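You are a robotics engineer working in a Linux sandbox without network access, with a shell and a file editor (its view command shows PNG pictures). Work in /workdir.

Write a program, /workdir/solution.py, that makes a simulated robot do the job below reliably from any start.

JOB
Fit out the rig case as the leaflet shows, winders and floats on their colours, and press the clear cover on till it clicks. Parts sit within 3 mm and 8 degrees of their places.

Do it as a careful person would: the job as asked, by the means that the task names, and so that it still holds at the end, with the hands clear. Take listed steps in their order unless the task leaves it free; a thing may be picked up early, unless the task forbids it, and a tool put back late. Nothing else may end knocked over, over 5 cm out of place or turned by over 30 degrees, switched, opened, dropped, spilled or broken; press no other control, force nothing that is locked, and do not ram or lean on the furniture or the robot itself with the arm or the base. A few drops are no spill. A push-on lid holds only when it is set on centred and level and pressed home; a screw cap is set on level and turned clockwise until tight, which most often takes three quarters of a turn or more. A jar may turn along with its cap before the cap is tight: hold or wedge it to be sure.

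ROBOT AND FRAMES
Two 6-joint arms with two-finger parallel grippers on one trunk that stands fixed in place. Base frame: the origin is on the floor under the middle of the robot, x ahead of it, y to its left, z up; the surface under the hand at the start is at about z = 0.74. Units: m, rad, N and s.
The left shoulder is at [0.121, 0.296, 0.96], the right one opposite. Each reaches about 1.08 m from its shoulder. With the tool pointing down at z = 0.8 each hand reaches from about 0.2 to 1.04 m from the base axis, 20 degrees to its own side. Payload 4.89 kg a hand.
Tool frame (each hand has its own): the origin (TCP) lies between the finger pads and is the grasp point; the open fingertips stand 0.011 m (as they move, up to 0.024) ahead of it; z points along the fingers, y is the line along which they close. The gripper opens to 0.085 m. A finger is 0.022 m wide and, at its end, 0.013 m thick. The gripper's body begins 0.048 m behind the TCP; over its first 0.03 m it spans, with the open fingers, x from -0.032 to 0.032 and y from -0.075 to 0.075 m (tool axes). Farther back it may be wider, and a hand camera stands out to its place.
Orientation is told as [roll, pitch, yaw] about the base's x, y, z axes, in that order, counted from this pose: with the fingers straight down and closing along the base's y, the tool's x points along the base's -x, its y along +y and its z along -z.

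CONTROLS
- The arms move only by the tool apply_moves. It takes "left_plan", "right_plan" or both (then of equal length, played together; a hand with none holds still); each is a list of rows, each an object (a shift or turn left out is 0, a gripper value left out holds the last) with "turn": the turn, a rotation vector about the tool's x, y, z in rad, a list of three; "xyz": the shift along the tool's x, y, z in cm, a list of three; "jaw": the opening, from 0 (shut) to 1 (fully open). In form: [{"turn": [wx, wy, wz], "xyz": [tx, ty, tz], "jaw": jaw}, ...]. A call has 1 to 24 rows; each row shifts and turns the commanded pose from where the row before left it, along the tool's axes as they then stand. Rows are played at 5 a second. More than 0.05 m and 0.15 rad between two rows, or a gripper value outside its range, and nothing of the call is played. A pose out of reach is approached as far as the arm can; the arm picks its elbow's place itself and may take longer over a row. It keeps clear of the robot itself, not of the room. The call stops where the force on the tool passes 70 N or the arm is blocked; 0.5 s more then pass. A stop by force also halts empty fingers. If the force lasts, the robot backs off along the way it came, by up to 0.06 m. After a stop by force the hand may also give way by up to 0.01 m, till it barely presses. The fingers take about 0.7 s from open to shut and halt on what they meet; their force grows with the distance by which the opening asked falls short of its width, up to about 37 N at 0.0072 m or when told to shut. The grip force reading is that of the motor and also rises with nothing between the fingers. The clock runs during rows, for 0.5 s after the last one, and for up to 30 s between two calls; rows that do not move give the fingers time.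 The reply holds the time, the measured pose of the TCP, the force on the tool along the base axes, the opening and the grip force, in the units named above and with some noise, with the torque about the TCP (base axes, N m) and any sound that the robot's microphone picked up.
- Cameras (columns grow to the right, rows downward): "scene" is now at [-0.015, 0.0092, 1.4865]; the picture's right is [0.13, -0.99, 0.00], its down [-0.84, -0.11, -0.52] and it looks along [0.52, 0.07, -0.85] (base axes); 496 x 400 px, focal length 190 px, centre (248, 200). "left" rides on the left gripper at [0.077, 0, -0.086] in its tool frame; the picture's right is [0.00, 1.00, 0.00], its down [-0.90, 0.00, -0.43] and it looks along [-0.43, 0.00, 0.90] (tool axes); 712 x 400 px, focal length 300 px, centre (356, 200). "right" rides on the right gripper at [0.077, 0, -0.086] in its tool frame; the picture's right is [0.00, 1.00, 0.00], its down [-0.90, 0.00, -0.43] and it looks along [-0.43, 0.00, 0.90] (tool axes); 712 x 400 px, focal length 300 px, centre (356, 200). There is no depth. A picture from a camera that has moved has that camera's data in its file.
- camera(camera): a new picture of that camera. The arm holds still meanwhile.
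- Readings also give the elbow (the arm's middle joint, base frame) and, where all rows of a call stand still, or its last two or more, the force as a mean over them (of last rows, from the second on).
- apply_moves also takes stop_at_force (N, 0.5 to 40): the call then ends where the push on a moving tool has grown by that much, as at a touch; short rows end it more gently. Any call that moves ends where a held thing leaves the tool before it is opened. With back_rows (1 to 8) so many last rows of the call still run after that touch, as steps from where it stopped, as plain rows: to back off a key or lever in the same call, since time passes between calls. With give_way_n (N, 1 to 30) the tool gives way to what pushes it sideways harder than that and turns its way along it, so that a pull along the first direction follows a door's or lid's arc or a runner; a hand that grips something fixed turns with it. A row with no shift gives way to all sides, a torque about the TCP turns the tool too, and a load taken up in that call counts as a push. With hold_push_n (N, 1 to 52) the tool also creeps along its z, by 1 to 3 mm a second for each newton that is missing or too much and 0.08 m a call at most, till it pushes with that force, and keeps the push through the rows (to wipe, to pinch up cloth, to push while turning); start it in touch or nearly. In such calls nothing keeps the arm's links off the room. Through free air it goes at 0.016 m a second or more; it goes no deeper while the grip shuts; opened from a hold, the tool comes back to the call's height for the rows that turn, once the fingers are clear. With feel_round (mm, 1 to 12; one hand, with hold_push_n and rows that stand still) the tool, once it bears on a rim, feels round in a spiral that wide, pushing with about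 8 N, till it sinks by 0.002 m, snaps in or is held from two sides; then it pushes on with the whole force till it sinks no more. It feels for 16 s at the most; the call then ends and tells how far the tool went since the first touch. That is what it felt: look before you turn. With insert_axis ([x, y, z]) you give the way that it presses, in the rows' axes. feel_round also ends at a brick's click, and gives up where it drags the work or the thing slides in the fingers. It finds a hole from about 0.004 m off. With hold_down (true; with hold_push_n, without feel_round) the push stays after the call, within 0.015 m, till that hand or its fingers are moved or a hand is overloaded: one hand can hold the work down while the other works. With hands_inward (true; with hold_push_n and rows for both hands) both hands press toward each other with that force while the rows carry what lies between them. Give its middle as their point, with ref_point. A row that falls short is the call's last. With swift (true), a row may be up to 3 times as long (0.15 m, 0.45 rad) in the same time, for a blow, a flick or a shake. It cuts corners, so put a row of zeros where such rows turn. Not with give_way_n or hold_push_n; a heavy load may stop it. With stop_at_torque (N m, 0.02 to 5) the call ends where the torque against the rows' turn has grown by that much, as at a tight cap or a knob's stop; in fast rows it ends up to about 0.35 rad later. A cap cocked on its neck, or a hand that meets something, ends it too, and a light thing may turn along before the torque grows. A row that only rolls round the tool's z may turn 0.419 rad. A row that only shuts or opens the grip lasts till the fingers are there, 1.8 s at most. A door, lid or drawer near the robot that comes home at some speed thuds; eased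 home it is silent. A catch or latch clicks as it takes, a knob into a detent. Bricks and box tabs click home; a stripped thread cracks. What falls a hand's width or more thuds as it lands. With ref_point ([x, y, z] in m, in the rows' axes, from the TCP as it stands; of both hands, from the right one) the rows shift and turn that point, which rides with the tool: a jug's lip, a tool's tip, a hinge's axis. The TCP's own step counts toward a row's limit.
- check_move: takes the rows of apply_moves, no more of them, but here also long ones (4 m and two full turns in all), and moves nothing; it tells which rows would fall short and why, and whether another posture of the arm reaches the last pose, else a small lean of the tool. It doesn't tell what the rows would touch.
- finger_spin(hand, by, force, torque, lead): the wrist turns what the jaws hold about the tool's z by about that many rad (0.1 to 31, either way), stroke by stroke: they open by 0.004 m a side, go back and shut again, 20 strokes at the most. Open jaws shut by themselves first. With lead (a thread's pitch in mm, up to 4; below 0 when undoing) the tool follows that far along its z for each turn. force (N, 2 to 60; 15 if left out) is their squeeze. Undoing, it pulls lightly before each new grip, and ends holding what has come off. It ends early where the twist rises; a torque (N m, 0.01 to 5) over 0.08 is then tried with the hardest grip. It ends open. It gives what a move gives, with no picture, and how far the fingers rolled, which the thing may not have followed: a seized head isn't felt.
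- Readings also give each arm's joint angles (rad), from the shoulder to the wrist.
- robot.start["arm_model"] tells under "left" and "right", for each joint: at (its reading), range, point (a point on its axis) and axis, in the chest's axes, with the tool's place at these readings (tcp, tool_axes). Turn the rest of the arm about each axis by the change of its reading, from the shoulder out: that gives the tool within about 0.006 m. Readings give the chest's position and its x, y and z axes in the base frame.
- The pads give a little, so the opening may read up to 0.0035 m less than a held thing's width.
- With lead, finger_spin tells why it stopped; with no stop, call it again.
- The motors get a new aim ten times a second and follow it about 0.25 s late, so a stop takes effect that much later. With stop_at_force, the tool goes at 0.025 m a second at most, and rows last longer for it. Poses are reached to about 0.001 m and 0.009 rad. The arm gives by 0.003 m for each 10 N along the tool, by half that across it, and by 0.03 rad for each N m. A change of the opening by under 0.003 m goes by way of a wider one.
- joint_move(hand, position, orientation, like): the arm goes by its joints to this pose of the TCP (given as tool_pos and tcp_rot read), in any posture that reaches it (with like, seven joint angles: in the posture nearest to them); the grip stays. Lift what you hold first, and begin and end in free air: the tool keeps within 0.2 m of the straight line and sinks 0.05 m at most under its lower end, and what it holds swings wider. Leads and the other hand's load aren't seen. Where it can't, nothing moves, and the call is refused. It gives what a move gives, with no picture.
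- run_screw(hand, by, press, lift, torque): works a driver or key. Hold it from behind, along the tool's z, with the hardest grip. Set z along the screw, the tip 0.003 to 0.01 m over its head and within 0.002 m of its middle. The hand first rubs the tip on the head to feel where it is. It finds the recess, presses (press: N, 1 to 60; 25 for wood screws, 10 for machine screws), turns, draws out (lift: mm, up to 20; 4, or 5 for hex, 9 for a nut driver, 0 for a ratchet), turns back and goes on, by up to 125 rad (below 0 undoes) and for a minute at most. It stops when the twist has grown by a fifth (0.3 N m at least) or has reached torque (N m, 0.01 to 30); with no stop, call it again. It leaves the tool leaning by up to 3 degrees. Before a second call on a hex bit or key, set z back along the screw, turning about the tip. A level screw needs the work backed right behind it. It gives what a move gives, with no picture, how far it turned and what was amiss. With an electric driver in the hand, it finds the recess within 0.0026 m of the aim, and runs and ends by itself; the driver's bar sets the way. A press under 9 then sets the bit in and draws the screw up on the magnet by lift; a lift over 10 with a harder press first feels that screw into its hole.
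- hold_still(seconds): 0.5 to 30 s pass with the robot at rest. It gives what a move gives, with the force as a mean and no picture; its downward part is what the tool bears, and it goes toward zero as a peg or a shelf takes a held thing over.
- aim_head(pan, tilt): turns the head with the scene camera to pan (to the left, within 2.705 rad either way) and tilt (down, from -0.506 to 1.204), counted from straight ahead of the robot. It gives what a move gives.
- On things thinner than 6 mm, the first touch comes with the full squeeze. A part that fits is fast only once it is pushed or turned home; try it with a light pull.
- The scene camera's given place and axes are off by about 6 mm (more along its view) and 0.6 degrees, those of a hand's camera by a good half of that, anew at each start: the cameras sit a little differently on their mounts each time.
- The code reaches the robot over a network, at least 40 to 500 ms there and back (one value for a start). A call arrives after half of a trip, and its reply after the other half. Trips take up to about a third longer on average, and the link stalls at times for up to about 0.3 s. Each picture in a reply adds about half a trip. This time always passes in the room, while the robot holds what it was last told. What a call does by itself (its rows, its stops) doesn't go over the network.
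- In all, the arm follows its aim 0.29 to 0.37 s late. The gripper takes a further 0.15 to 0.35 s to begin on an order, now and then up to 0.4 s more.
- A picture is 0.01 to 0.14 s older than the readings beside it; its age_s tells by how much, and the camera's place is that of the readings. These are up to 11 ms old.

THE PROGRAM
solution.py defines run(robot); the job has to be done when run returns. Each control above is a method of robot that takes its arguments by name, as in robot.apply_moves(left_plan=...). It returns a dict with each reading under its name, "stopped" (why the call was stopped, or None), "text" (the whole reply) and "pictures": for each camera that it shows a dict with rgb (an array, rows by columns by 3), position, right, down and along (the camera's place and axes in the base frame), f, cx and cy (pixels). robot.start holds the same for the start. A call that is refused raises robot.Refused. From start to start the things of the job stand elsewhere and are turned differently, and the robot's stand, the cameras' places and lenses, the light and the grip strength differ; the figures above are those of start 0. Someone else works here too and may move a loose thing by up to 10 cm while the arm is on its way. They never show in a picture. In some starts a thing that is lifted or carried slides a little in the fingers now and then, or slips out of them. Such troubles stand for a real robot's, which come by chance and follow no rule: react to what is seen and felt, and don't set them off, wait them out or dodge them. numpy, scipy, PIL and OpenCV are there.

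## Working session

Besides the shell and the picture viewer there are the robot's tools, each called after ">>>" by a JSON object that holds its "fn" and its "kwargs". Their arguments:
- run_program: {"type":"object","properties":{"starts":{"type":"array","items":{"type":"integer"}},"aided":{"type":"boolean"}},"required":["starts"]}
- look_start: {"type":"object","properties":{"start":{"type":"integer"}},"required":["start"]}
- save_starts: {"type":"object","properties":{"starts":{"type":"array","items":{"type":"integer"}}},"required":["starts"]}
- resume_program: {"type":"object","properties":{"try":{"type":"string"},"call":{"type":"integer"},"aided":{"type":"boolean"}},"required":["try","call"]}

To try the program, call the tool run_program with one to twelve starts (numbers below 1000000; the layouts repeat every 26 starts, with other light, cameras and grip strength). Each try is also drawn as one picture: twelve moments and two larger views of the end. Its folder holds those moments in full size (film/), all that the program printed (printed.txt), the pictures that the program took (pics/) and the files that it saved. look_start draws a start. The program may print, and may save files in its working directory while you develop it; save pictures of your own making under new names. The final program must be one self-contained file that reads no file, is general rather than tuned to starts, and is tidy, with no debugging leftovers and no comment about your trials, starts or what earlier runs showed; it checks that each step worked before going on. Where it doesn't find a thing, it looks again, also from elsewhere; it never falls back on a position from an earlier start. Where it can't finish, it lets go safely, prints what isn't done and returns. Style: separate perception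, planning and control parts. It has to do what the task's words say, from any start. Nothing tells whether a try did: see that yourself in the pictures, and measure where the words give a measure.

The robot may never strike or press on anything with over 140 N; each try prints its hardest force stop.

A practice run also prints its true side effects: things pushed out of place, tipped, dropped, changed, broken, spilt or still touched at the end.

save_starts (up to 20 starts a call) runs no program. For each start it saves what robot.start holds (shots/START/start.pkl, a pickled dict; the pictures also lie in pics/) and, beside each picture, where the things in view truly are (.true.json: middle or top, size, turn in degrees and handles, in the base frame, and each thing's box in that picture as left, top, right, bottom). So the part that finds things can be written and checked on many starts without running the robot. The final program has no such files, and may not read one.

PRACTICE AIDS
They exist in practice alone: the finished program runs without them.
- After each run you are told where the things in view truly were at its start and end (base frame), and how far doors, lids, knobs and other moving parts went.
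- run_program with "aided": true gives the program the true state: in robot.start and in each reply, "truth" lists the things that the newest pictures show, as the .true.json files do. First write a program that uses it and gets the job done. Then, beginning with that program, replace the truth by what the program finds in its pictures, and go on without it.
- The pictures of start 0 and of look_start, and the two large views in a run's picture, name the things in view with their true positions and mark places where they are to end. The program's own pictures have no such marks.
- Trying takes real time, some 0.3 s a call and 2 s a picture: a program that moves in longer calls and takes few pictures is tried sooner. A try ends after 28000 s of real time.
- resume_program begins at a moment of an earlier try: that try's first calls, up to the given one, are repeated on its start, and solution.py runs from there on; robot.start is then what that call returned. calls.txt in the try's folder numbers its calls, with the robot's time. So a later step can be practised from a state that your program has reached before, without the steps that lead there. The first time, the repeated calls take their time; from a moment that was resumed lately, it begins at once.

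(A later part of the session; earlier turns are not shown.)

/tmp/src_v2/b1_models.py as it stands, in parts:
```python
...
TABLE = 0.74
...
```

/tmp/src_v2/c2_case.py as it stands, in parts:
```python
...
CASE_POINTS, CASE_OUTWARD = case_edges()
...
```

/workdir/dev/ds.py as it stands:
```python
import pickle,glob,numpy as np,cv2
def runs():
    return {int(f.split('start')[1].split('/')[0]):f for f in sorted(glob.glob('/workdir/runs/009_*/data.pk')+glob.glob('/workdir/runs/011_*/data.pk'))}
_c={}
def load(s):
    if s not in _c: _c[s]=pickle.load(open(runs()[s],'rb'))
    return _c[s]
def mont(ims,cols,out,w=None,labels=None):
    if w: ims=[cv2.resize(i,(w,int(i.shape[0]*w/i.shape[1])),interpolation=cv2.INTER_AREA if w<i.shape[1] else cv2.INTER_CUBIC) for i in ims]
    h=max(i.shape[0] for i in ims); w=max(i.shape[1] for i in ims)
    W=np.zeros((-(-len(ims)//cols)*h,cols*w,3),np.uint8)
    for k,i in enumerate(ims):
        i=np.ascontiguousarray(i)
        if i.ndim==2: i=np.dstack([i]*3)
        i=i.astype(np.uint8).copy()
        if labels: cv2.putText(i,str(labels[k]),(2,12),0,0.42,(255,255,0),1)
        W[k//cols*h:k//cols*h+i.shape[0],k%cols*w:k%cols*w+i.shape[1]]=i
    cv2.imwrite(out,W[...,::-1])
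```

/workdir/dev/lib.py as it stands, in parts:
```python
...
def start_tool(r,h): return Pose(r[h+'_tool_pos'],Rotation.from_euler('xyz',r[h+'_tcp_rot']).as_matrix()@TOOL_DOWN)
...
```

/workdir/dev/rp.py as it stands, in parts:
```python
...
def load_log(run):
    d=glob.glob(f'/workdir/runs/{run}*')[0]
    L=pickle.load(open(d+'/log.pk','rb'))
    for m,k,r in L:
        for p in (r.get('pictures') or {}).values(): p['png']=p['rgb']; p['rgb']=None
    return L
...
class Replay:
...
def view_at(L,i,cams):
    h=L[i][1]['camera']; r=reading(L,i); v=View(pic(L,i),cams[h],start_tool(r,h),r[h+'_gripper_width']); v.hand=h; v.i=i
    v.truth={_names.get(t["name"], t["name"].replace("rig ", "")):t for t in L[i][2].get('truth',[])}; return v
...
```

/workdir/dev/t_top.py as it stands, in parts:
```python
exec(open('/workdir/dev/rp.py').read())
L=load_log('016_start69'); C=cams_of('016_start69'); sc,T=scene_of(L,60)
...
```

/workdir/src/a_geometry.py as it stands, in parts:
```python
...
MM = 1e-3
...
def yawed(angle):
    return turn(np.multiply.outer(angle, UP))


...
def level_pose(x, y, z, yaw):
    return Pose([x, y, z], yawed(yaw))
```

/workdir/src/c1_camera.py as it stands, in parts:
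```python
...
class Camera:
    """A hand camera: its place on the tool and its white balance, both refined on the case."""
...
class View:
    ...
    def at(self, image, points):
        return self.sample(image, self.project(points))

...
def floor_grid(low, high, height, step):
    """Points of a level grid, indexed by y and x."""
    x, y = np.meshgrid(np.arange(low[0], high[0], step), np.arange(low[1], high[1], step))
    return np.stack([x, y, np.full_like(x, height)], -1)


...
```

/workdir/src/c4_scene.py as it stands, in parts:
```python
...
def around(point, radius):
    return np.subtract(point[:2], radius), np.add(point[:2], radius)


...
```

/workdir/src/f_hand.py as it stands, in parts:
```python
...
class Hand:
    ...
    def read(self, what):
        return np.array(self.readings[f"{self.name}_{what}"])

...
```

```bash
cd /workdir; cat src/c3_things.py src/c4_scene.py
```

```text
# ---------------------------------------------------------------- perception: the other things

def outline(view, shape, pose, spacing):
    """For each piece the points along its visible outline, with their normals in the picture."""
    loops = []
    for own, paints in shape.pieces:
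        points = pose.outward(own)
        pixels = view.project(points)
        order = cv2.convexHull(pixels.astype(np.float32), returnPoints=False)[:, 0]
        loop = np.r_[order, order[0]]
        sides = np.diff(pixels[loop], axis=0)
        marks = np.r_[0, np.cumsum(np.linalg.norm(sides, axis=1))]
        at = np.linspace(0, marks[-1], int(np.clip(marks[-1] / spacing, 8, 250)), endpoint=False) + 0.01
        side = (np.searchsorted(marks, at) - 1).clip(0, len(order) - 1)
        samples = np.stack([np.interp(at, marks, points[loop, k]) for k in range(3)], 1)
        distance = np.linalg.norm(points.mean(0) - view.pose.p)
        loops.append((distance, samples, side, pixels[order], unit(sides[:, ::-1] * [1, -1]), paints))
    for distance, samples, side, _, normals, paints in loops:
        shown = np.ones(len(samples), bool)
        if shape.kind == "winder":
            shown &= np.abs(pose.inward(samples)[:, 2]) > 3.5 * MM
        for other, _, _, corners, facing, _ in loops:
            if other < distance:
                shown &= (view.project(samples) @ facing.T - (corners * facing).sum(1)).max(1) > 1
        yield samples[shown], normals[side[shown]], paints


def match_outline(view, clear, shape, pose, reach, floor):
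    """Where the picture has the thing's outline: points, slopes, misses and how sure each is."""
    scale = view.focal / max(np.linalg.norm(pose.p - view.pose.p), 0.05)
    reach = max(2.0, reach * scale)
    offsets = np.arange(-np.ceil(reach) - 2, np.ceil(reach) + 2.01, 0.5)
    for points, normals, paints in outline(view, shape, pose, 2):
        pixels = view.project(points)
        sighted = (view.sample(clear, pixels) > 0.99) & (points[:, 2] > floor)
        if sighted.sum() < 2:
            continue
        points, normals = points[sighted], normals[sighted]
        lines = pixels[sighted, None] + offsets[:, None] * normals[:, None]
        colour, paint = view.sample(view.rgb, lines), view.sample(view.paint(*paints), lines)
        colour = cv2.blur(colour, (1, 3))
        inner, outer = colour[:, 3:-5], colour[:, 5:-3]
        contrast = np.linalg.norm(outer - inner, axis=2) / ((outer + inner).max(2) / 2 + 15)
        merit = (0.1 + 0.9 * paint[:, :-8]) * (1 - 0.7 * paint[:, 8:]) * view.sample(clear, lines)[:, 4:-4]
        misses, index, strength = best_offsets(contrast, offsets[4:-4], reach, merit)
        yield points, view.slopes(points, normals), misses, merit[index] * np.minimum(strength / 0.09, 1)


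# How firmly a fit is tied to its guess: along, then about, the three axes.
LOOSE = np.array([1e3, 1e3, 1e3, 3.0, 3.0, 3.0])
RESTING = np.array([1e3, 1e3, 1e12, 1e9, 1e9, 3.0])
LEVEL = np.array([1e3, 1e3, 1e3, 1e9, 1e9, 3.0])
FAR, NEAR = (7, 5, 3, 2, 1.2), (2.5, 1.5, 1.2, 1.2)


def fit_shape(sights, shape, guess, stiffness, reaches, axes=np.eye(3), floor=0.0):
    """How well (0 to 1) the thing's outline meets the views near the guess, and at which pose.

    Sights are views with their masks. Reaches (mm) tell how far edges are sought in each round."""
    pose, score = guess, 0.0
    for reach in reaches:
        matches = [match for view, clear in sights
                   for match in match_outline(view, clear, shape, pose, reach * MM, floor)]
        if not matches:
            return 0.0, guess
        points, slopes, misses, sure = (np.concatenate(column) for column in zip(*matches))
        rows = np.hstack([slopes @ axes, np.cross(points - pose.p, slopes) @ axes])
        strain = np.r_[(pose.p - guess.p) @ axes, turn_vector(pose.R @ guess.R.T) @ axes]
        weight = np.sqrt(sure)
        step = robust_step(rows * weight[:, None], misses * weight, 0.4 * reach, stiffness, strain)
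        pose = pose.nudged(np.r_[axes @ step[:3], axes @ step[3:]])
        score = np.sum(sure / (1 + (misses - rows @ step) ** 4)) / max(len(sure), 30)
    return score, pose


W_EDGE, W_PAINT, W_GLINT = 0.6, 0.4, 0.15


def probes(view, shape, pose):
    """Pixels, layers of evidence and weights whose sum tells whether the thing is at this pose."""
    scale = view.focal / np.linalg.norm(pose.p - view.pose.p)
    loops = list(outline(view, shape, pose, max(2, 0.12 * shape.reach * scale)))
    points, normals = (np.vstack([loop[k] for loop in loops]) for k in (0, 1))
    pixels, (x, y), painted = view.project(points), normals.T, len(loops[0][0])
    band = normals[:painted] * max(1.5, 1.8 * MM * scale)
    found = [(pixels, layer, W_EDGE * part / max(len(x), 1)) for layer, part in enumerate((x * x - y * y, 2 * x * y))]
    found += [(pixels[:painted] + reach * band, 2, W_PAINT * share / max(painted, 1))
              for reach, share in ((-1, 0.5), (-2, 0.5), (1, -0.8))]
    if shape.kind == "sinker":
        found.append((view.project(pose.outward([[0, 0, shape.size[2] / 2 - 2.5 * MM]])), 3, W_GLINT))
    return (np.vstack([places for places, _, _ in found]),
            *(np.concatenate([np.broadcast_to(probe[k], len(probe[0])) for probe in found]) for k in (1, 2)))


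def sweep(sights, shape, guesses, shifts):
    """For each guess the shift that fits the views best: a list of scores and poses."""
    middle = np.mean([guess.p for guess in guesses], 0) + shifts.mean(0)
    gain, count = np.zeros((2, len(guesses), len(shifts)), np.float32)
    for view, clear in sights:
        centre = view.project(middle)
        moved = [view.project(guess.p + shifts) - centre for guess in guesses]
        marks = [probes(view, shape, Pose(middle, guess.R)) for guess in guesses]
        size = int(max(np.abs(mark[0] - centre).max(initial=1) for mark in marks)) + 2
        span = int(np.abs(moved).max()) + 2
        if size + span > 400:
            continue
        window = floor_grid([-size - span] * 2, [size + span + 1] * 2, 0, 1)[..., :2] + centre
        shown = view.sample(clear, window)
        layers = np.stack([view.sample(layer, window) * shown
                           for layer in (*view.edges, view.paint(*shape.pieces[0][1]), view.glints)])
        cuts = np.lib.stride_tricks.sliding_window_view(layers, (2 * span + 1,) * 2, (1, 2))
        shown = cv2.blur(shown, (size, size))
        for k, (pixels, layer, weights) in enumerate(marks):
            columns, rows = np.round(pixels - centre).astype(int).T + size
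            response = np.einsum("k,kij->ij", weights.astype(np.float32), cuts[layer, rows, columns])
            gain[k] += view.sample(response, moved[k] + span)
            count[k] += view.sample(shown, moved[k] + span + size)
    scores = gain / np.maximum(count, 0.7 * len(sights))
    return [(row.max(), guess.shifted(shifts[row.argmax()])) for guess, row in zip(guesses, scores)]


def shift_grid(span, lifts=(0.0,)):
    return np.vstack([floor_grid([-span] * 2, [span + MM / 2] * 2, lift, 1.25 * MM).reshape(-1, 3) for lift in lifts])


def rate(sights, shape, fit):
    """A fit's score with the paint inside the outline, and a sinker's eye, counted in."""
    score, pose = fit
    return (0.5 * score + 0.5 * sweep(sights, shape, [pose], np.zeros((1, 3)))[0][0]) * (1 if len(sights) > 1 else 0.8), pose


def ranked(fits):
    return sorted(fits, key=lambda fit: -fit[0])


def best_of(fits):
    return max(fits, key=lambda fit: fit[0], default=(0.0, None))


def presence(views, paints, grid):
    """Share of the views in which each point of the grid shows these paints."""
    seen = sum(view.at(view.clear, grid) for view in views)
    painted = sum(view.at(view.paint(*paints) * view.clear, grid) for view in views)
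    return painted / np.maximum(seen, min(len(views), 1.5))


def patches(views, paints, low, high, height, radius, count):
    """Middles of the likeliest patches of these paints and of about this radius."""
    step = 2 * MM
    grid = floor_grid(np.subtract(low, 0.04), np.add(high, 0.04), height, step)
    share = presence(views, paints, grid) ** 2
    size = radius / step
    stand_out = cv2.GaussianBlur(share, (0, 0), 0.6 * size) - cv2.GaussianBlur(share, (0, 0), 2 * size)
    peaks = stand_out == cv2.dilate(stand_out, np.ones((2 * int(size) + 3,) * 2, np.uint8))
    peaks &= (stand_out > 0.06) & (grid[..., :2] > low).all(2) & (grid[..., :2] < high).all(2)
    return grid[peaks][np.argsort(-stand_out[peaks])[:count]]


def spot_oblongs(views, paints, low, high, height, size, border, step):
    """Level poses, well apart, at which an oblong of these paints stands out from its border."""
    half = int(np.hypot(*size) / 2 / step + border / step) + 1
    grid = floor_grid(np.subtract(low, half * step), np.add(high, half * step), height, step)
    share = presence(views, paints, grid)
    cells = floor_grid([-half] * 2, [half + 1] * 2, 0, 1) * step
    yaws, scores = np.radians(np.arange(-90, 90, 2)), []
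    for yaw in yaws:
        beyond = (np.abs(cells @ yawed(yaw))[..., :2] - np.divide(size, 2)).max(2)
        inside, round_it = beyond < step / 2, (beyond > step) & (beyond < step + border)
        template = (inside / inside.sum() - round_it / round_it.sum()).astype(np.float32)
        scores.append(cv2.matchTemplate(share, template, cv2.TM_CCORR))
    best, turned = np.max(scores, 0), np.argmax(scores, 0)
    poses = []
    while best.max() > 0.25 and len(poses) < 3:
        row, column = np.unravel_index(best.argmax(), best.shape)
        poses.append(level_pose(*grid[row + half, column + half], yaws[turned[row, column]]))
        cv2.circle(best, (int(column), int(row)), int(0.6 * size[0] / step), 0, -1)
    return poses


# ---------------------------------------------------------------- perception: the scene

WORK_AREA = np.array([[0.14, -0.6], [0.95, 0.6]])
FOUND = {"winder": 0.55, "tub": 0.53, "float": 0.41, "sinker": 0.43, "divider": 0.4, "cover": 0.35}


def around(point, radius):
    return np.subtract(point[:2], radius), np.add(point[:2], radius)


SEEN = {"winder": 0.4, "tub": 0.35, "float": 0.3, "sinker": 0.2, "divider": 0.3, "cover": 0.4}
GOOD = {"winder": 0.7, "tub": 0.65, "float": 0.6, "sinker": 0.55}


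def attitudes(shape, tilts, spacing):
    """Axes of a round thing, tilted by each of these degrees and to all sides, about this far (rad) apart."""
    found = []
    for tilt in np.radians([tilt for tilt in tilts if tilt <= 90 or shape.kind != "winder"]):
        span = np.pi if shape.kind == "winder" and tilt > 1.5 else 2 * np.pi
        found += lying(max(1, round(span * np.sin(tilt) / spacing)), span, tilt)
    return found


def lying(count, span, tilt=np.pi / 2):
    return [yawed(yaw) @ turn([0, tilt, 0]) for yaw in np.arange(count) * span / count]


def find_board(views):
    """The board that has the long divider in its holder."""
    sights = [(view, view.clear) for view in views]
    fits = []
    for rough in spot_oblongs(views, ("wood",), *WORK_AREA, BOARD_TOP, BOARD.size[:2], 0.03, 0.005):
        _, pose = fit_shape(sights, BOARD, Pose([*rough.p[:2], TABLE], rough.R), RESTING, (12,) + FAR)
        for board in (pose, pose @ Pose(R=yawed(np.pi))):
            held = [sweep(sights, SHAPES[name], [board @ Pose(place)], shift_grid(0.01))[0][0]
                    for name, place in HOLDERS.items()]
            fits.append((np.mean(held), board))
    score, board = best_of(fits)
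    return board if score > 0.2 else None


def find_leaflet(views, board):
    """The middle of the foot of the leaflet that leans behind the board, x running along it."""
    step = 4 * MM
    cells = floor_grid((-0.3, 0.14), (0.65, 0.55), 0, step)
    grid = board.outward(cells)
    white = sum(view.at(view.paint("white") * view.clear, grid) for view in views)
    table = sum(view.at(view.paint("table") * view.clear, grid) for view in views)
    paper = cv2.morphologyEx((white > table + 0.3).astype(np.float32), cv2.MORPH_CLOSE, np.ones((5, 5)))
    bare = (table > white + 0.3).astype(np.float32)
    half = int(LEAFLET_WIDTH / 2 / step) + 12
    own = floor_grid([-half] * 2, [half + 1] * 2, 0, 1) * step
    fits = []
    for yaw in np.radians(np.arange(-20, 21, 1)):
        x, y, _ = np.moveaxis(own @ yawed(yaw), -1, 0)
        sheet = (np.abs(x) < LEAFLET_WIDTH / 2) & (y > 0) & (y < 0.03)
        border = (np.abs(x) < LEAFLET_WIDTH / 2 + 0.03) & (np.abs(y) < 0.03) & ~sheet
        template = (sheet / sheet.sum() - border / border.sum()).astype(np.float32)
        scores = cv2.filter2D(paper - bare, -1, template, borderType=cv2.BORDER_CONSTANT)
        _, score, _, (column, row) = cv2.minMaxLoc(scores)
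        fits.append((score, board @ Pose(cells[row, column], yawed(yaw))))
    score, leaflet = best_of(fits)
    return leaflet if score > 0.5 else None


class Scene:
    """What is known of the table: the case, the board, the leaflet and the loose things."""

    def __init__(self):
        self.case = self.board = self.leaflet = None
        self.poses, self.seats, self.seated, self.felt = {}, {}, set(), set()

    def move_case(self, case):
        """Give the case a new pose, and with it the things that sit in it."""
        self.case = case
        self.poses.update({name: case @ self.seats[name] for name in self.seated})

    def relabel(self, name, other, pose):
        """What was taken for one thing is the other; so the first may be where the other was thought to be."""
        self.poses.pop(name, None)
        if other in self.poses and np.linalg.norm(self.poses[other].p - pose.p) > 0.015:
            self.poses[name] = self.poses[other]
        self.poses[other] = pose

    def bodies(self, without=()):
        """The convex pieces of the known things."""
        return [pose.outward(points) for name, pose in self.poses.items() if name not in without
                for points, _ in SHAPES[name].pieces]

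    def sights(self, views, point, without=()):
        """The nearest views that show this point, each with a mask of what doesn't hide it."""
        showing = [view for view in views if view.at(view.clear, point + 0.015 * circle(8)).mean() > 0.3]
        bodies = [body for body in self.bodies(without) if np.linalg.norm(body.mean(0) - point) < 0.15]
        sights = []
        for view in sorted(showing, key=lambda view: np.linalg.norm(view.pose.p - point))[:4]:
            eye = view.pose.p
            nearer = [body for body in bodies
                      if np.linalg.norm(body - eye, axis=1).min() < np.linalg.norm(point - eye)]
            sights.append((view, view.clear * (1 - view.covered(nearer, 1))))
        return sights

    def off_board(self, points):
        """How far points lie outside of the board's edge, seen from above."""
        return (np.abs(self.board.inward(points))[..., :2] - BOARD.size[:2] / 2).max(-1)

    def supports(self, point):
        """Heights of the surfaces that a thing near this point may rest on."""
        beyond = self.off_board(point)
        return ([TABLE] * bool(beyond > -0.015 and not self.in_case(point, -0.015))
                + [TABLE + CASE_FLOOR * MM] * self.in_case(point, 0.015) + [BOARD_TOP] * bool(beyond < 0.015))

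    def plausible(self, shape, pose):
        """Whether a thing at this pose neither sinks into the table or board nor floats over them."""
        points = pose.outward(shape.points)
        beyond = self.off_board(points)
        if (points[:, 2] < np.where(beyond < -3 * MM, BOARD_TOP, TABLE) - 4 * MM).any():
            return False
        if self.off_board(pose.p) < 2 * MM or self.in_case(pose.p, 0.012):
            return True
        return points[:, 2].min() < TABLE + 5 * MM

    def taken(self, point, without=()):
        """Whether this point lies within a known thing or the leaflet."""
        if self.leaflet is not None:
            x, y, _ = self.leaflet.inward(point)
            if abs(x) < LEAFLET_WIDTH / 2 + 0.01 and y > 0:
                return True
        return any((np.abs(pose.inward(point)) < SHAPES[name].size / 2 + MM).all()
                   for name, pose in self.poses.items() if name not in without)

    def on_table(self, views, point):
        """Whether the point is in the case or has table or board round it."""
        ring = np.array([*point[:2], TABLE]) + 0.035 * circle(24)
        return self.in_case(point) or presence(views, ("table", "wood"), ring).mean() > 0.25

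    def in_case(self, point, margin=0.0):
        return bool((np.abs(self.case.inward(point)[:2]) < np.array(RIM[:2]) * MM + margin).all())

    def fit_round(self, name, sights, point, closely=False):
        """The best fit of a round part near this point: standing, lying or leaning."""
        shape = SHAPES[name]

        def swept(attitudes, heights, shifts):
            guesses = [Pose([*point[:2], height + shape.depth(axes)], axes) for axes in attitudes for height in heights]
            return [fit for fit in ranked(sweep(sights, shape, guesses, shifts)) if self.plausible(shape, fit[1])]

        def best_fit(starts, stiffness, reaches):
            fits = [fit_shape(sights, shape, pose, stiffness, reaches) for _, pose in starts]
            return best_of(rate(sights, shape, fit) for fit in fits if self.plausible(shape, fit[1]))

        starts = swept(attitudes(shape, (0, 90), 0.4), self.supports(point), shift_grid(0.028 if closely else 0.018))[:4]
        if best_of(starts)[0] < 0.12:
            return 0.0, None
        if closely:
            point = starts[0][1].p
            starts = swept(attitudes(shape, (0, 90), 0.13), self.supports(point), shift_grid(0.012))[:4]
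        resting = best_fit(starts, RESTING, NEAR)
        if resting[0] < GOOD[shape.kind] and (closely or shape.kind in ("winder", "tub")):
            tilts = range(15, 180, 15) if closely else (25, 55)
            lifts = np.arange(0, 0.05 if self.in_case(point, 0.012) else 0.02, 0.002)
            starts += swept(attitudes(shape, tilts, 0.27 if closely else 0.6), self.supports(point)[:1],
                            shift_grid(0.015, lifts))[:5]
        free = best_fit(starts, LOOSE, FAR[2:] + (1.2,))
        doubt = {"winder": 0.0, "tub": 0.02}.get(shape.kind, 0.05)
        return free if free[0] > resting[0] + doubt else resting

    def search_round(self, views, name, low, high, without):
        """Fits of a round part within the bounds."""
        shape = SHAPES[name]
        radius = {"winder": 0.016, "tub": 0.018, "float": 0.011, "sinker": 0.008}[shape.kind]
        height = TABLE + {"tub": 0.038, "float": 0.034}.get(shape.kind, 0.022)
        points = [point for point in patches(views, ("dull",) if shape.kind == "sinker" else shape.pieces[0][1][:1], low, high, height, radius, 40)
                  if not self.in_case(point, -0.003) and not self.taken(point, without) and self.on_table(views, point)]
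        sighted = [(self.sights(views, point, without), point) for point in points[:9 if radius < 0.015 else 3]]
        return [self.fit_round(name, sights, point) for sights, point in sighted if sights]

    def search_case(self, views, name):
        """Fits of a round part that has fallen into the case."""
        points = self.case.outward(floor_grid((-0.096, -0.048), (0.1, 0.05), 0.022, 0.048).reshape(-1, 3))
        sighted = [(self.sights(views, point, [name]), point) for point in points]
        fits = [self.fit_round(name, sights, point, closely=True) for sights, point in sighted if sights]
        return [(score, pose, name) for score, pose in fits if pose is not None and not self.taken(pose.p, [name])]

    def search_upright(self, views, name, low, high):
        """Fits of a divider or the cover within the bounds."""
        shape = SHAPES[name]
        corners, paints = shape.pieces[0]
        fits = []
        for height in ([TABLE, TABLE + 0.02] if shape.kind == "cover" else [BOARD_TOP]):
            top = height + shape.size[2]
            for rough in spot_oblongs(views, paints[:1], low, high, top, np.ptp(corners, axis=0)[:2], 0.012, 0.002):
                guess = rough.shifted(-shape.size[2] / 2 * UP)
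                score, pose = self.refit(name, views, guess, stiffness=LOOSE)
                fits += [self.refit(name, views, guess), (score - 0.08, pose)]
        return fits

    def search(self, views, names, low, high):
        """Fits (score, pose, name) of these things within the bounds."""
        return [(score, pose, name) for name in names for score, pose in
                (self.search_round(views, name, low, high, names) if SHAPES[name].round
                 else self.search_upright(views, name, low, high)) if pose is not None]

    def sights_of(self, name, views, pose):
        return self.sights(views, pose.outward(SHAPES[name].pieces[0][0].mean(0)), [name])

    def refit(self, name, views, guess, reaches=FAR[1:], stiffness=None, floor=0.0):
        """The fit of a thing near its guessed pose."""
        shape, sights = SHAPES[name], self.sights_of(name, views, guess)
        if stiffness is None:
            stiffness = {"winder": LOOSE, "tub": LOOSE, "divider": LEVEL}.get(shape.kind, RESTING)
        fit = fit_shape(sights, shape, guess, stiffness, reaches, floor=floor)
        return rate(sights, shape, fit) if shape.round and sights else fit

    def fit_closely(self, name, views, guess):
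        """The best fit of a thing that close views show near this pose."""
        sights = self.sights_of(name, views, guess)
        if not sights:
            return 0.0, None
        fits = [self.refit(name, views, guess)]
        if SHAPES[name].round:
            fits.append(self.fit_round(name, sights, guess.p, closely=True))
        else:
            fits += self.search_upright(views, name, *around(guess.p, 0.03))
        return best_of(fit for fit in fits if fit[1] is not None and not self.taken(fit[1].p, [name]))

    def seat(self, name):
        return self.case @ self.seats[name]

    def at_seat(self, name, pose):
        """Whether a thing at this pose sits in its place."""
        seat, shape = self.seat(name), SHAPES[name]
        offset, lean = pose.p - seat.p, angle_between(pose.axis, seat.axis)
        if shape.kind in ("winder", "divider"):
            lean = min(lean, np.pi - lean)
        return bool(np.hypot(*offset[:2]) < 2.8 * MM and abs(offset[2]) < 3.5 * MM and lean < np.radians(8))

    def shows_seated(self, name, views):
        """Whether the views show the thing in its place."""
        score, pose = self.refit(name, views, self.seat(name), NEAR, RESTING, floor=TABLE + RIM[2] * MM)
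        note("seated?", name, score, pose)  #DBG
        return score > SEEN[SHAPES[name].kind] and self.at_seat(name, pose)

    def refresh(self, views, point, without):
        """Refine the poses of the loose things near a point."""
        for name, guess in self.poses.items():
            if name != without and name not in self.seated and np.linalg.norm(guess.p - point) < 0.1:
                score, pose = self.refit(name, views, guess)
                if score > 0.6:
                    self.poses[name] = pose

    def assign(self, names, fits):
        """Give each of these things its best fit that no better one claims; the rest are unknown."""
        for name in names:
            self.poses.pop(name, None)
        for score, pose, name in ranked(fits):
            if name not in self.poses and score > FOUND[SHAPES[name].kind] and not self.taken(pose.p):
                self.poses[name] = pose
```

```bash
cd /workdir; cat src/b2_shapes.py src/b3_places.py src/b1_models.py src/a_geometry.py
```

```text
def lathe(profile):
    """Points on the rings of a profile of (radius, height) in mm."""
    return np.vstack([radius * circle(40) + [0, 0, height] for radius, height in profile]) * MM


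def block(length, width, low, high, x=0.0, y=0.0):
    return box_corners((x - length / 2, y - width / 2, low), (x + length / 2, y + width / 2, high)) * MM


class Shape:
    """A thing's form round its middle: convex pieces, each with the paints that it shows.

    Round things have their axis along z, long ones their length along x."""

    def __init__(self, kind, size, pieces):
        self.kind, self.pieces = kind, pieces
        self.size = np.array(size) * MM
        self.points = np.vstack([points for points, _ in pieces])
        self.reach = np.linalg.norm(self.points, axis=1).max()
        self.round = kind in ("winder", "tub", "sinker", "float")

    def depth(self, axes):
        """How far it reaches below its middle when turned like this."""
        return -(self.points @ axes[2]).min()


def winder(colour):
    profile = [(25.2, -8), (26, -7.2), (26, 7.2), (25.2, 8)]
    return Shape("winder", (52, 52, 16), [(lathe(profile), (colour, "line"))])


def sinker(diameter):
    radius, half = diameter / 2, 11 + diameter / 2
    profile = [(radius - 1, -half), (radius, 1 - half), (radius, half - 14), (2.5, half - 5)]
    return Shape("sinker", (diameter, diameter, 2 * half), [(lathe(profile), ("lead",))])


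def bobber(colour):
    body = [(3, -13), (9, -7.5), (12.4, 1), (12.4, 9), (9, 17.5), (3, 22)]
    return Shape("float", (25, 25, 54), [(lathe(body), (colour,)),
                                         (lathe([(2.5, -27), (2.5, -13)]), ("black",)),
                                         (lathe([(1.5, 22), (1.5, 27)]), ("black",))])


def cover():
    bar = np.vstack([block(88.5, 12, 30.5, 40.5), block(85.5, 15, 30.5, 40.5), block(85.5, 12, 29, 42)])
    posts = [block(10, 13, 16, 29, x) for x in (-38.5, 38.5)]
    return Shape("cover", (247, 151, 84), [(piece, ("black",)) for piece in (bar, *posts)])


def divider(length):
    return Shape("divider", (length, 4, 42), [(block(length, 4, -21, 21), ("white", "pale"))])


SHAPES = {
    "long divider": divider(231),
    "short divider": divider(65),
    **{f"{colour} winder": winder(colour) for colour in ("red", "orange", "yellow", "green", "blue")},
    "tub": Shape("tub", (42, 42, 34), [(lathe([(21, 10), (21, 17)]), ("blue",)),
                                       (lathe([(20, -17), (20, 10)]), ("white", "pale"))]),
    "small sinker": sinker(14),
    "medium sinker": sinker(18),
    "large sinker": sinker(22),
    "orange float": bobber("orange"),
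    "white float": bobber("white"),
    "cover": cover(),
}
BOARD = Shape("board", (340, 280, 9), [(block(340, 280, 0, 9), ("wood",))])
BOARD_TOP = TABLE + 9 * MM
HOLDERS = {"long divider": (0.0, 0.02, 0.03), "short divider": (-0.07, -0.105, 0.03)}
LEAFLET_WIDTH, LEAFLET_DEPTH, LEAFLET_HEIGHT = 0.42, 0.19, 0.265

BOARD_BODIES = ([BOARD.points, block(70, 14, 0, 26, -70, -105)]
                + [block(25, 50, 0, 27, x, 95) for x in (-110, -55, 0, 55, 110)]
                + [block(17, 17, 0, 27, x, -38) for x in (-64, 128)]
                + [block(side, side, 0, 19, x, -38) for x, side in ((-128, 26), (0, 22), (64, 30))]
                + [block(16, 14, 0, 26, x, 20) for x in (-110, 110)])
CASE_FLOOR = 5
CASE_BLOCK = block(247, 151, 0, 23)
CASE_BODIES = ([block(247, 151, 0, CASE_FLOOR)]
               + [block(6.5, 151, 0, 23, x=x) for x in (-120.2, 120.2)]
               + [block(247, 6.5, 0, 23, y=y) for y in (-72.2, 72.2)]
               + [block(8, 11, 0, 23, x=x) for x in (-113, 113)]
               + [block(11, 8, 0, 23, 18, y) for y in (-65, -7)]
               + [block(*size, x, y) for x, y in POCKETS for size in ((23, 40, 0, 23), (17, 54, 0, 17))]
               + [lathe([(radius, 0), (radius, top)]) + [x * MM, y * MM, 0] for x, y, top, radius in RINGS])
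COVER_BLOCK = block(247, 151, -42, 20)
COVER_LEDGE = 12
WINDER_COLOURS = ("red", "orange", "yellow", "green", "blue")
FLOAT_COLOURS = ("orange", "white")
SINKERS = ("small sinker", "medium sinker", "large sinker")

# How far each kind goes down into its holder, and how far short of the bottom the fingers must leave it.
SEAT_DEPTH = {"divider": 17.7 * MM, "winder": 17.4 * MM, "tub": 12.5 * MM, "sinker": 16.5 * MM,
              "float": 14.5 * MM, "cover": 10.7 * MM}
SHORT_FALL = {"small sinker": 7.5 * MM, "medium sinker": 3.5 * MM}


def upright(shape):
    """The axes of a thing that stands as it does in the case."""
    return turn([0, np.pi / 2, 0]) if shape.kind == "winder" else np.eye(3)


def bulk(name):
    """Points round all of a thing, also where it is clear."""
    return np.vstack([COVER_BLOCK, SHAPES[name].points]) if name == "cover" else SHAPES[name].points


def seats(pocket_colours, post_colours):
    """Each thing's place in the case, given the colours of the pockets and posts in their order."""
    spots = {"long divider": (0, 0), "short divider": (18, -35.5), "tub": TUB_RING[:2], "cover": (0, 0),
             **dict(zip(SINKERS, CUPS[:, :2])),
             **{f"{colour} winder": spot for colour, spot in zip(pocket_colours, POCKETS)},
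             **{f"{colour} float": spot for colour, spot in zip(post_colours, POSTS[:, :2])}}
    places = {}
    for name, spot in spots.items():
        shape = SHAPES[name]
        axes = yawed(np.pi / 2) if name == "short divider" else upright(shape)
        height = shape.size[2] / 2 + COVER_LEDGE * MM if name == "cover" else shape.depth(axes) + CASE_FLOOR * MM
        places[name] = Pose([*np.multiply(spot, MM), height], axes)
    return places


# ---------------------------------------------------------------- shapes of the things

TABLE = 0.74
FULL_OPENING = 0.085

# The case, in mm from its middle on the table. Rings are x, y, top and outer radius.
CUPS = np.array([[-93.1, -38, 21.5, 11.15], [-56, -38, 21.5, 13.15], [-15, -38, 21.5, 15.15]])
POSTS = np.array([[50, -38, 19.5, 8.1], [92, -38, 19.5, 8.1]])
TUB_RING = np.array([87, 36, 17.5, 25.2])
RINGS = np.vstack([CUPS, POSTS, TUB_RING])
POCKETS = np.array([[-97.0 + 34 * k, 36] for k in range(5)])
POCKET_SIDE = (11.5, 20.0, 22.4)
RIM = (119.8, 71.9, 22.7)


def circle(count):
    angles = np.arange(count) * 2 * np.pi / count
    return np.stack([np.cos(angles), np.sin(angles), np.zeros(count)], 1)


def case_edges():
    """Points on the outer top edges of the case's walls, with their outward directions."""
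    points, outward = [], []
    for x, y, top, radius in RINGS:
        rays = circle(int(3 * radius) + 8)
        points.append([x, y, top] + radius * rays)
        outward.append(rays)

    def straight(middle, direction, half, spacing):
        along = np.cross(UP, direction)
        points.append(middle + np.outer(np.arange(-half, half + 0.01, spacing), along))
        outward.append(np.tile(direction, (len(points[-1]), 1)))

    for sign in (-1.0, 1.0):
        straight([sign * RIM[0], 0, RIM[2]], [sign, 0, 0], 65, 5)
        straight([0, sign * RIM[1], RIM[2]], [0, sign, 0], 115, 5)
        for x, y in POCKETS:
            straight([x + sign * POCKET_SIDE[0], y, POCKET_SIDE[2]], [sign, 0, 0], 16, 4)
    return np.vstack(points) * MM, np.vstack(outward)


def box_corners(low, high):
    return np.array(list(itertools.product(*zip(low, high))), float)


def fingertip_lead(opening):
    """How far the fingertips stand ahead of the TCP at this opening."""
    sine = (opening / 2 - 5.2 * MM) / (57.15 * MM)
    return 24.4 * MM - 57.15 * MM * (1 - np.sqrt(1 - sine ** 2))


def finger_boxes(opening):
    """Boxes (low and high corner, tool frame) round both fingers and their links."""
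    pad, tip = opening / 2 / MM, fingertip_lead(opening) / MM
    boxes = [((-11, pad, tip - 6), (11, pad + 10, tip)),
             ((-11, pad, tip - 42), (11, pad + 13, tip - 6)),
             ((-18, max(pad - 6, 0), tip - 58), (18, pad + 33, tip - 40)),
             ((-19, 0, -100), (19, max(pad + 33, 66), tip - 54))]
    mirrored = [((a[0], -b[1], a[2]), (b[0], -a[1], b[2])) for a, b in boxes]
    return np.array(boxes + mirrored) * MM
import functools
import itertools

import cv2
import numpy as np
from scipy.spatial.transform import Rotation

MM = 1e-3
UP = np.array([0.0, 0.0, 1.0])
TOOL_DOWN = np.diag([-1.0, 1.0, -1.0])
HANDS = ("left", "right")


# ---------------------------------------------------------------- geometry

def unit(v):
    v = np.asarray(v, float)
    return v / np.maximum(np.linalg.norm(v, axis=-1, keepdims=True), 1e-12)


def wrap(angle):
    return (angle + np.pi) % (2 * np.pi) - np.pi


def turn(vector):
    """Rotation matrix (or a stack of them) of a rotation vector."""
    return Rotation.from_rotvec(vector).as_matrix()


def turn_vector(matrix):
    return Rotation.from_matrix(matrix).as_rotvec()


def yawed(angle):
    return turn(np.multiply.outer(angle, UP))


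def swing(source, target):
    """Rotation vector of the shortest turn from one direction to another."""
    axis = np.cross(source, target)
    sine = np.linalg.norm(axis)
    if sine < 1e-9:
        if np.dot(source, target) > 0:
            return np.zeros(3)
        return np.pi * unit(np.cross(source, np.eye(3)[np.argmin(np.abs(source))]))
    return axis / sine * np.arctan2(sine, np.dot(source, target))


def angle_between(a, b):
    return float(np.arccos(np.clip(np.dot(unit(a), unit(b)), -1, 1)))


class Pose:
    """A rigid placement: origin p and axes R (as columns)."""

    def __init__(self, p=(0, 0, 0), R=None):
        self.p = np.array(p, float)
        self.R = np.eye(3) if R is None else np.array(R, float)

    def __matmul__(self, other):
        return Pose(self.p + self.R @ other.p, self.R @ other.R)

    def inverse(self):
        return Pose(-self.R.T @ self.p, self.R.T)

    def outward(self, points):
        """Own coordinates to outer ones."""
        return np.asarray(points) @ self.R.T + self.p

    def inward(self, points):
        return (np.asarray(points) - self.p) @ self.R

    def shifted(self, shift):
        return Pose(self.p + shift, self.R)

    def nudged(self, step):
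        """Shifted by step[:3] and turned about its origin by step[3:]."""
        return Pose(self.p + step[:3], turn(step[3:]) @ self.R)

    def step_to(self, other):
        """The step that nudges this pose onto the other."""
        return np.r_[other.p - self.p, turn_vector(other.R @ self.R.T)]

    @property
    def axis(self):
        return self.R[:, 2]

    @property
    def yaw(self):
        return float(np.arctan2(self.R[1, 0], self.R[0, 0]))


def level_pose(x, y, z, yaw):
    return Pose([x, y, z], yawed(yaw))
```

```bash
cd /workdir; cat dev/ed.py; cat dev/lib.py | head -20; cat > /tmp/t.py <<'E'
exec(open('/workdir/dev/rp.py').read())
import time
def spot2(views, low, high, heights, blur):
    step, half = 2 * MM, 75
    maps=[]
    for height in heights:
        grid = floor_grid(np.subtract(low, half * step), np.add(high, half * step), TABLE + height * MM, step)
        ridges = 0
        for view in views:
            flat = view.at(view.brightness, grid)
            seen = cv2.erode(view.at(view.clear, grid), np.ones((7, 7), np.uint8))
            contrast = cv2.GaussianBlur(flat, (0, 0), 0.6) - cv2.GaussianBlur(flat, (0, 0), 2.0)
            ridges = ridges + seen * np.tanh(contrast / 0.08)
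        maps.append(ridges)
    best = (-np.inf, None)
    for yaw in np.radians(np.arange(0, 360, 2)):
        crests = (CASE_POINTS - 1.5 * MM * CASE_OUTWARD) @ yawed(yaw).T
        columns, rows = np.round(crests[:, :2] / step).astype(int).T + half
        template = np.zeros((2 * half + 1,) * 2, np.float32)
        np.add.at(template, (rows, columns), 1)
        for h,ridges in zip(heights,maps):
            _, score, _, (column, row) = cv2.minMaxLoc(cv2.matchTemplate(ridges, template, cv2.TM_CCORR))
            if score > best[0]:
                best = score, level_pose(*grid[row + half, column + half, :2], TABLE, yaw),h
    return best
for run,h,idx in (('017_start92','left',[37,42,45,48,51,54]),('017_start52','right',[11,14,17,20,23,26])):
    L=load_log(run); rb=Replay(L); rd=dict(rb.start)
    c=Camera(rd['pictures'][h],start_tool(rd,h)); V=[view_at(L,i,{h:c}) for i in idx]
    t=V[0].truth['case']; print(t['centre'],t['yaw'])
    for v in V:
        t0=time.time(); s,g,hh=spot2([v],*around(np.array(t['centre']),0.13),(7,14,21,28,35),0); print(round(s),hh,(g.p-t['centre'])*1000,round(np.degrees(g.yaw)),round(time.time()-t0,1))
E
python3 /tmp/t.py
```

```text
def sub(f,a,b,cnt=1):
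    f='/workdir/src/'+f if not f.startswith(('dev','/')) else f
    s=open(f).read(); assert a in s,(f,a[:60]); open(f,'w').write(s.replace(a,b,cnt))
def between(f,a,b,new):
    f='/workdir/src/'+f
    s=open(f).read(); i=s.index(a); j=s.index(b,i) if b else len(s); open(f,'w').write(s[:i]+new+s[j:])
import sys,glob,os; sys.path.insert(0,'/workdir/dev')
for f in sorted(glob.glob('/workdir/src/*.py')): exec(compile(open(f).read(),f,'exec'))
import ds,pickle,time
np.set_printoptions(precision=2,suppress=True,linewidth=160)
def start_tool(r,h): return Pose(r[h+'_tool_pos'],Rotation.from_euler('xyz',r[h+'_tcp_rot']).as_matrix()@TOOL_DOWN)
def dataset(s,cal=True):
    d=ds.load(s); cams={h:Camera(d['start']['pictures'][h],start_tool(d['start'],h)) for h in HANDS}
    case=None
    if cal:
        c=pickle.load(open('/workdir/dev/cal.pk','rb'))[s]
        for h in HANDS: cams[h].mount=Pose(*c[h][:2]); cams[h].gains=c[h][2]
        case=Pose(*c['case'])
    V=[]
    for x in d['shots']:
        v=View(x['pic'],cams[x['hand']],Pose(x['p'],x['R']),x['width']); v.tag=x['tag']; v.hand=x['hand']; v.truth={t['name']:t for t in x['truth']}; V.append(v)
    return d,cams,V,case
[0.295, -0.296, 0.752] -79.0
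435 14 [  2.   6. -12.] -80 7.8
387 14 [ -4.   6. -12.] -80 7.7
337 14 [ -4.   4. -12.] -80 7.8
415 7 [  6.   6. -12.] -80 7.8
314 7 [  4.  -2. -12.] -80 7.7
315 14 [  6.  -4. -12.] -80 7.6
[0.328, -0.082, 0.752] -92.0
403 28 [  0.   0. -12.] -92 7.6
304 28 [  0.  -2. -12.] -92 7.7
269 35 [  0.  -2. -12.] -92 7.8
405 28 [ -4.   0. -12.] -92 7.8
284 28 [  0.   0. -12.] -92 7.8
291 28 [  0.   2. -12.] -92 7.8
```

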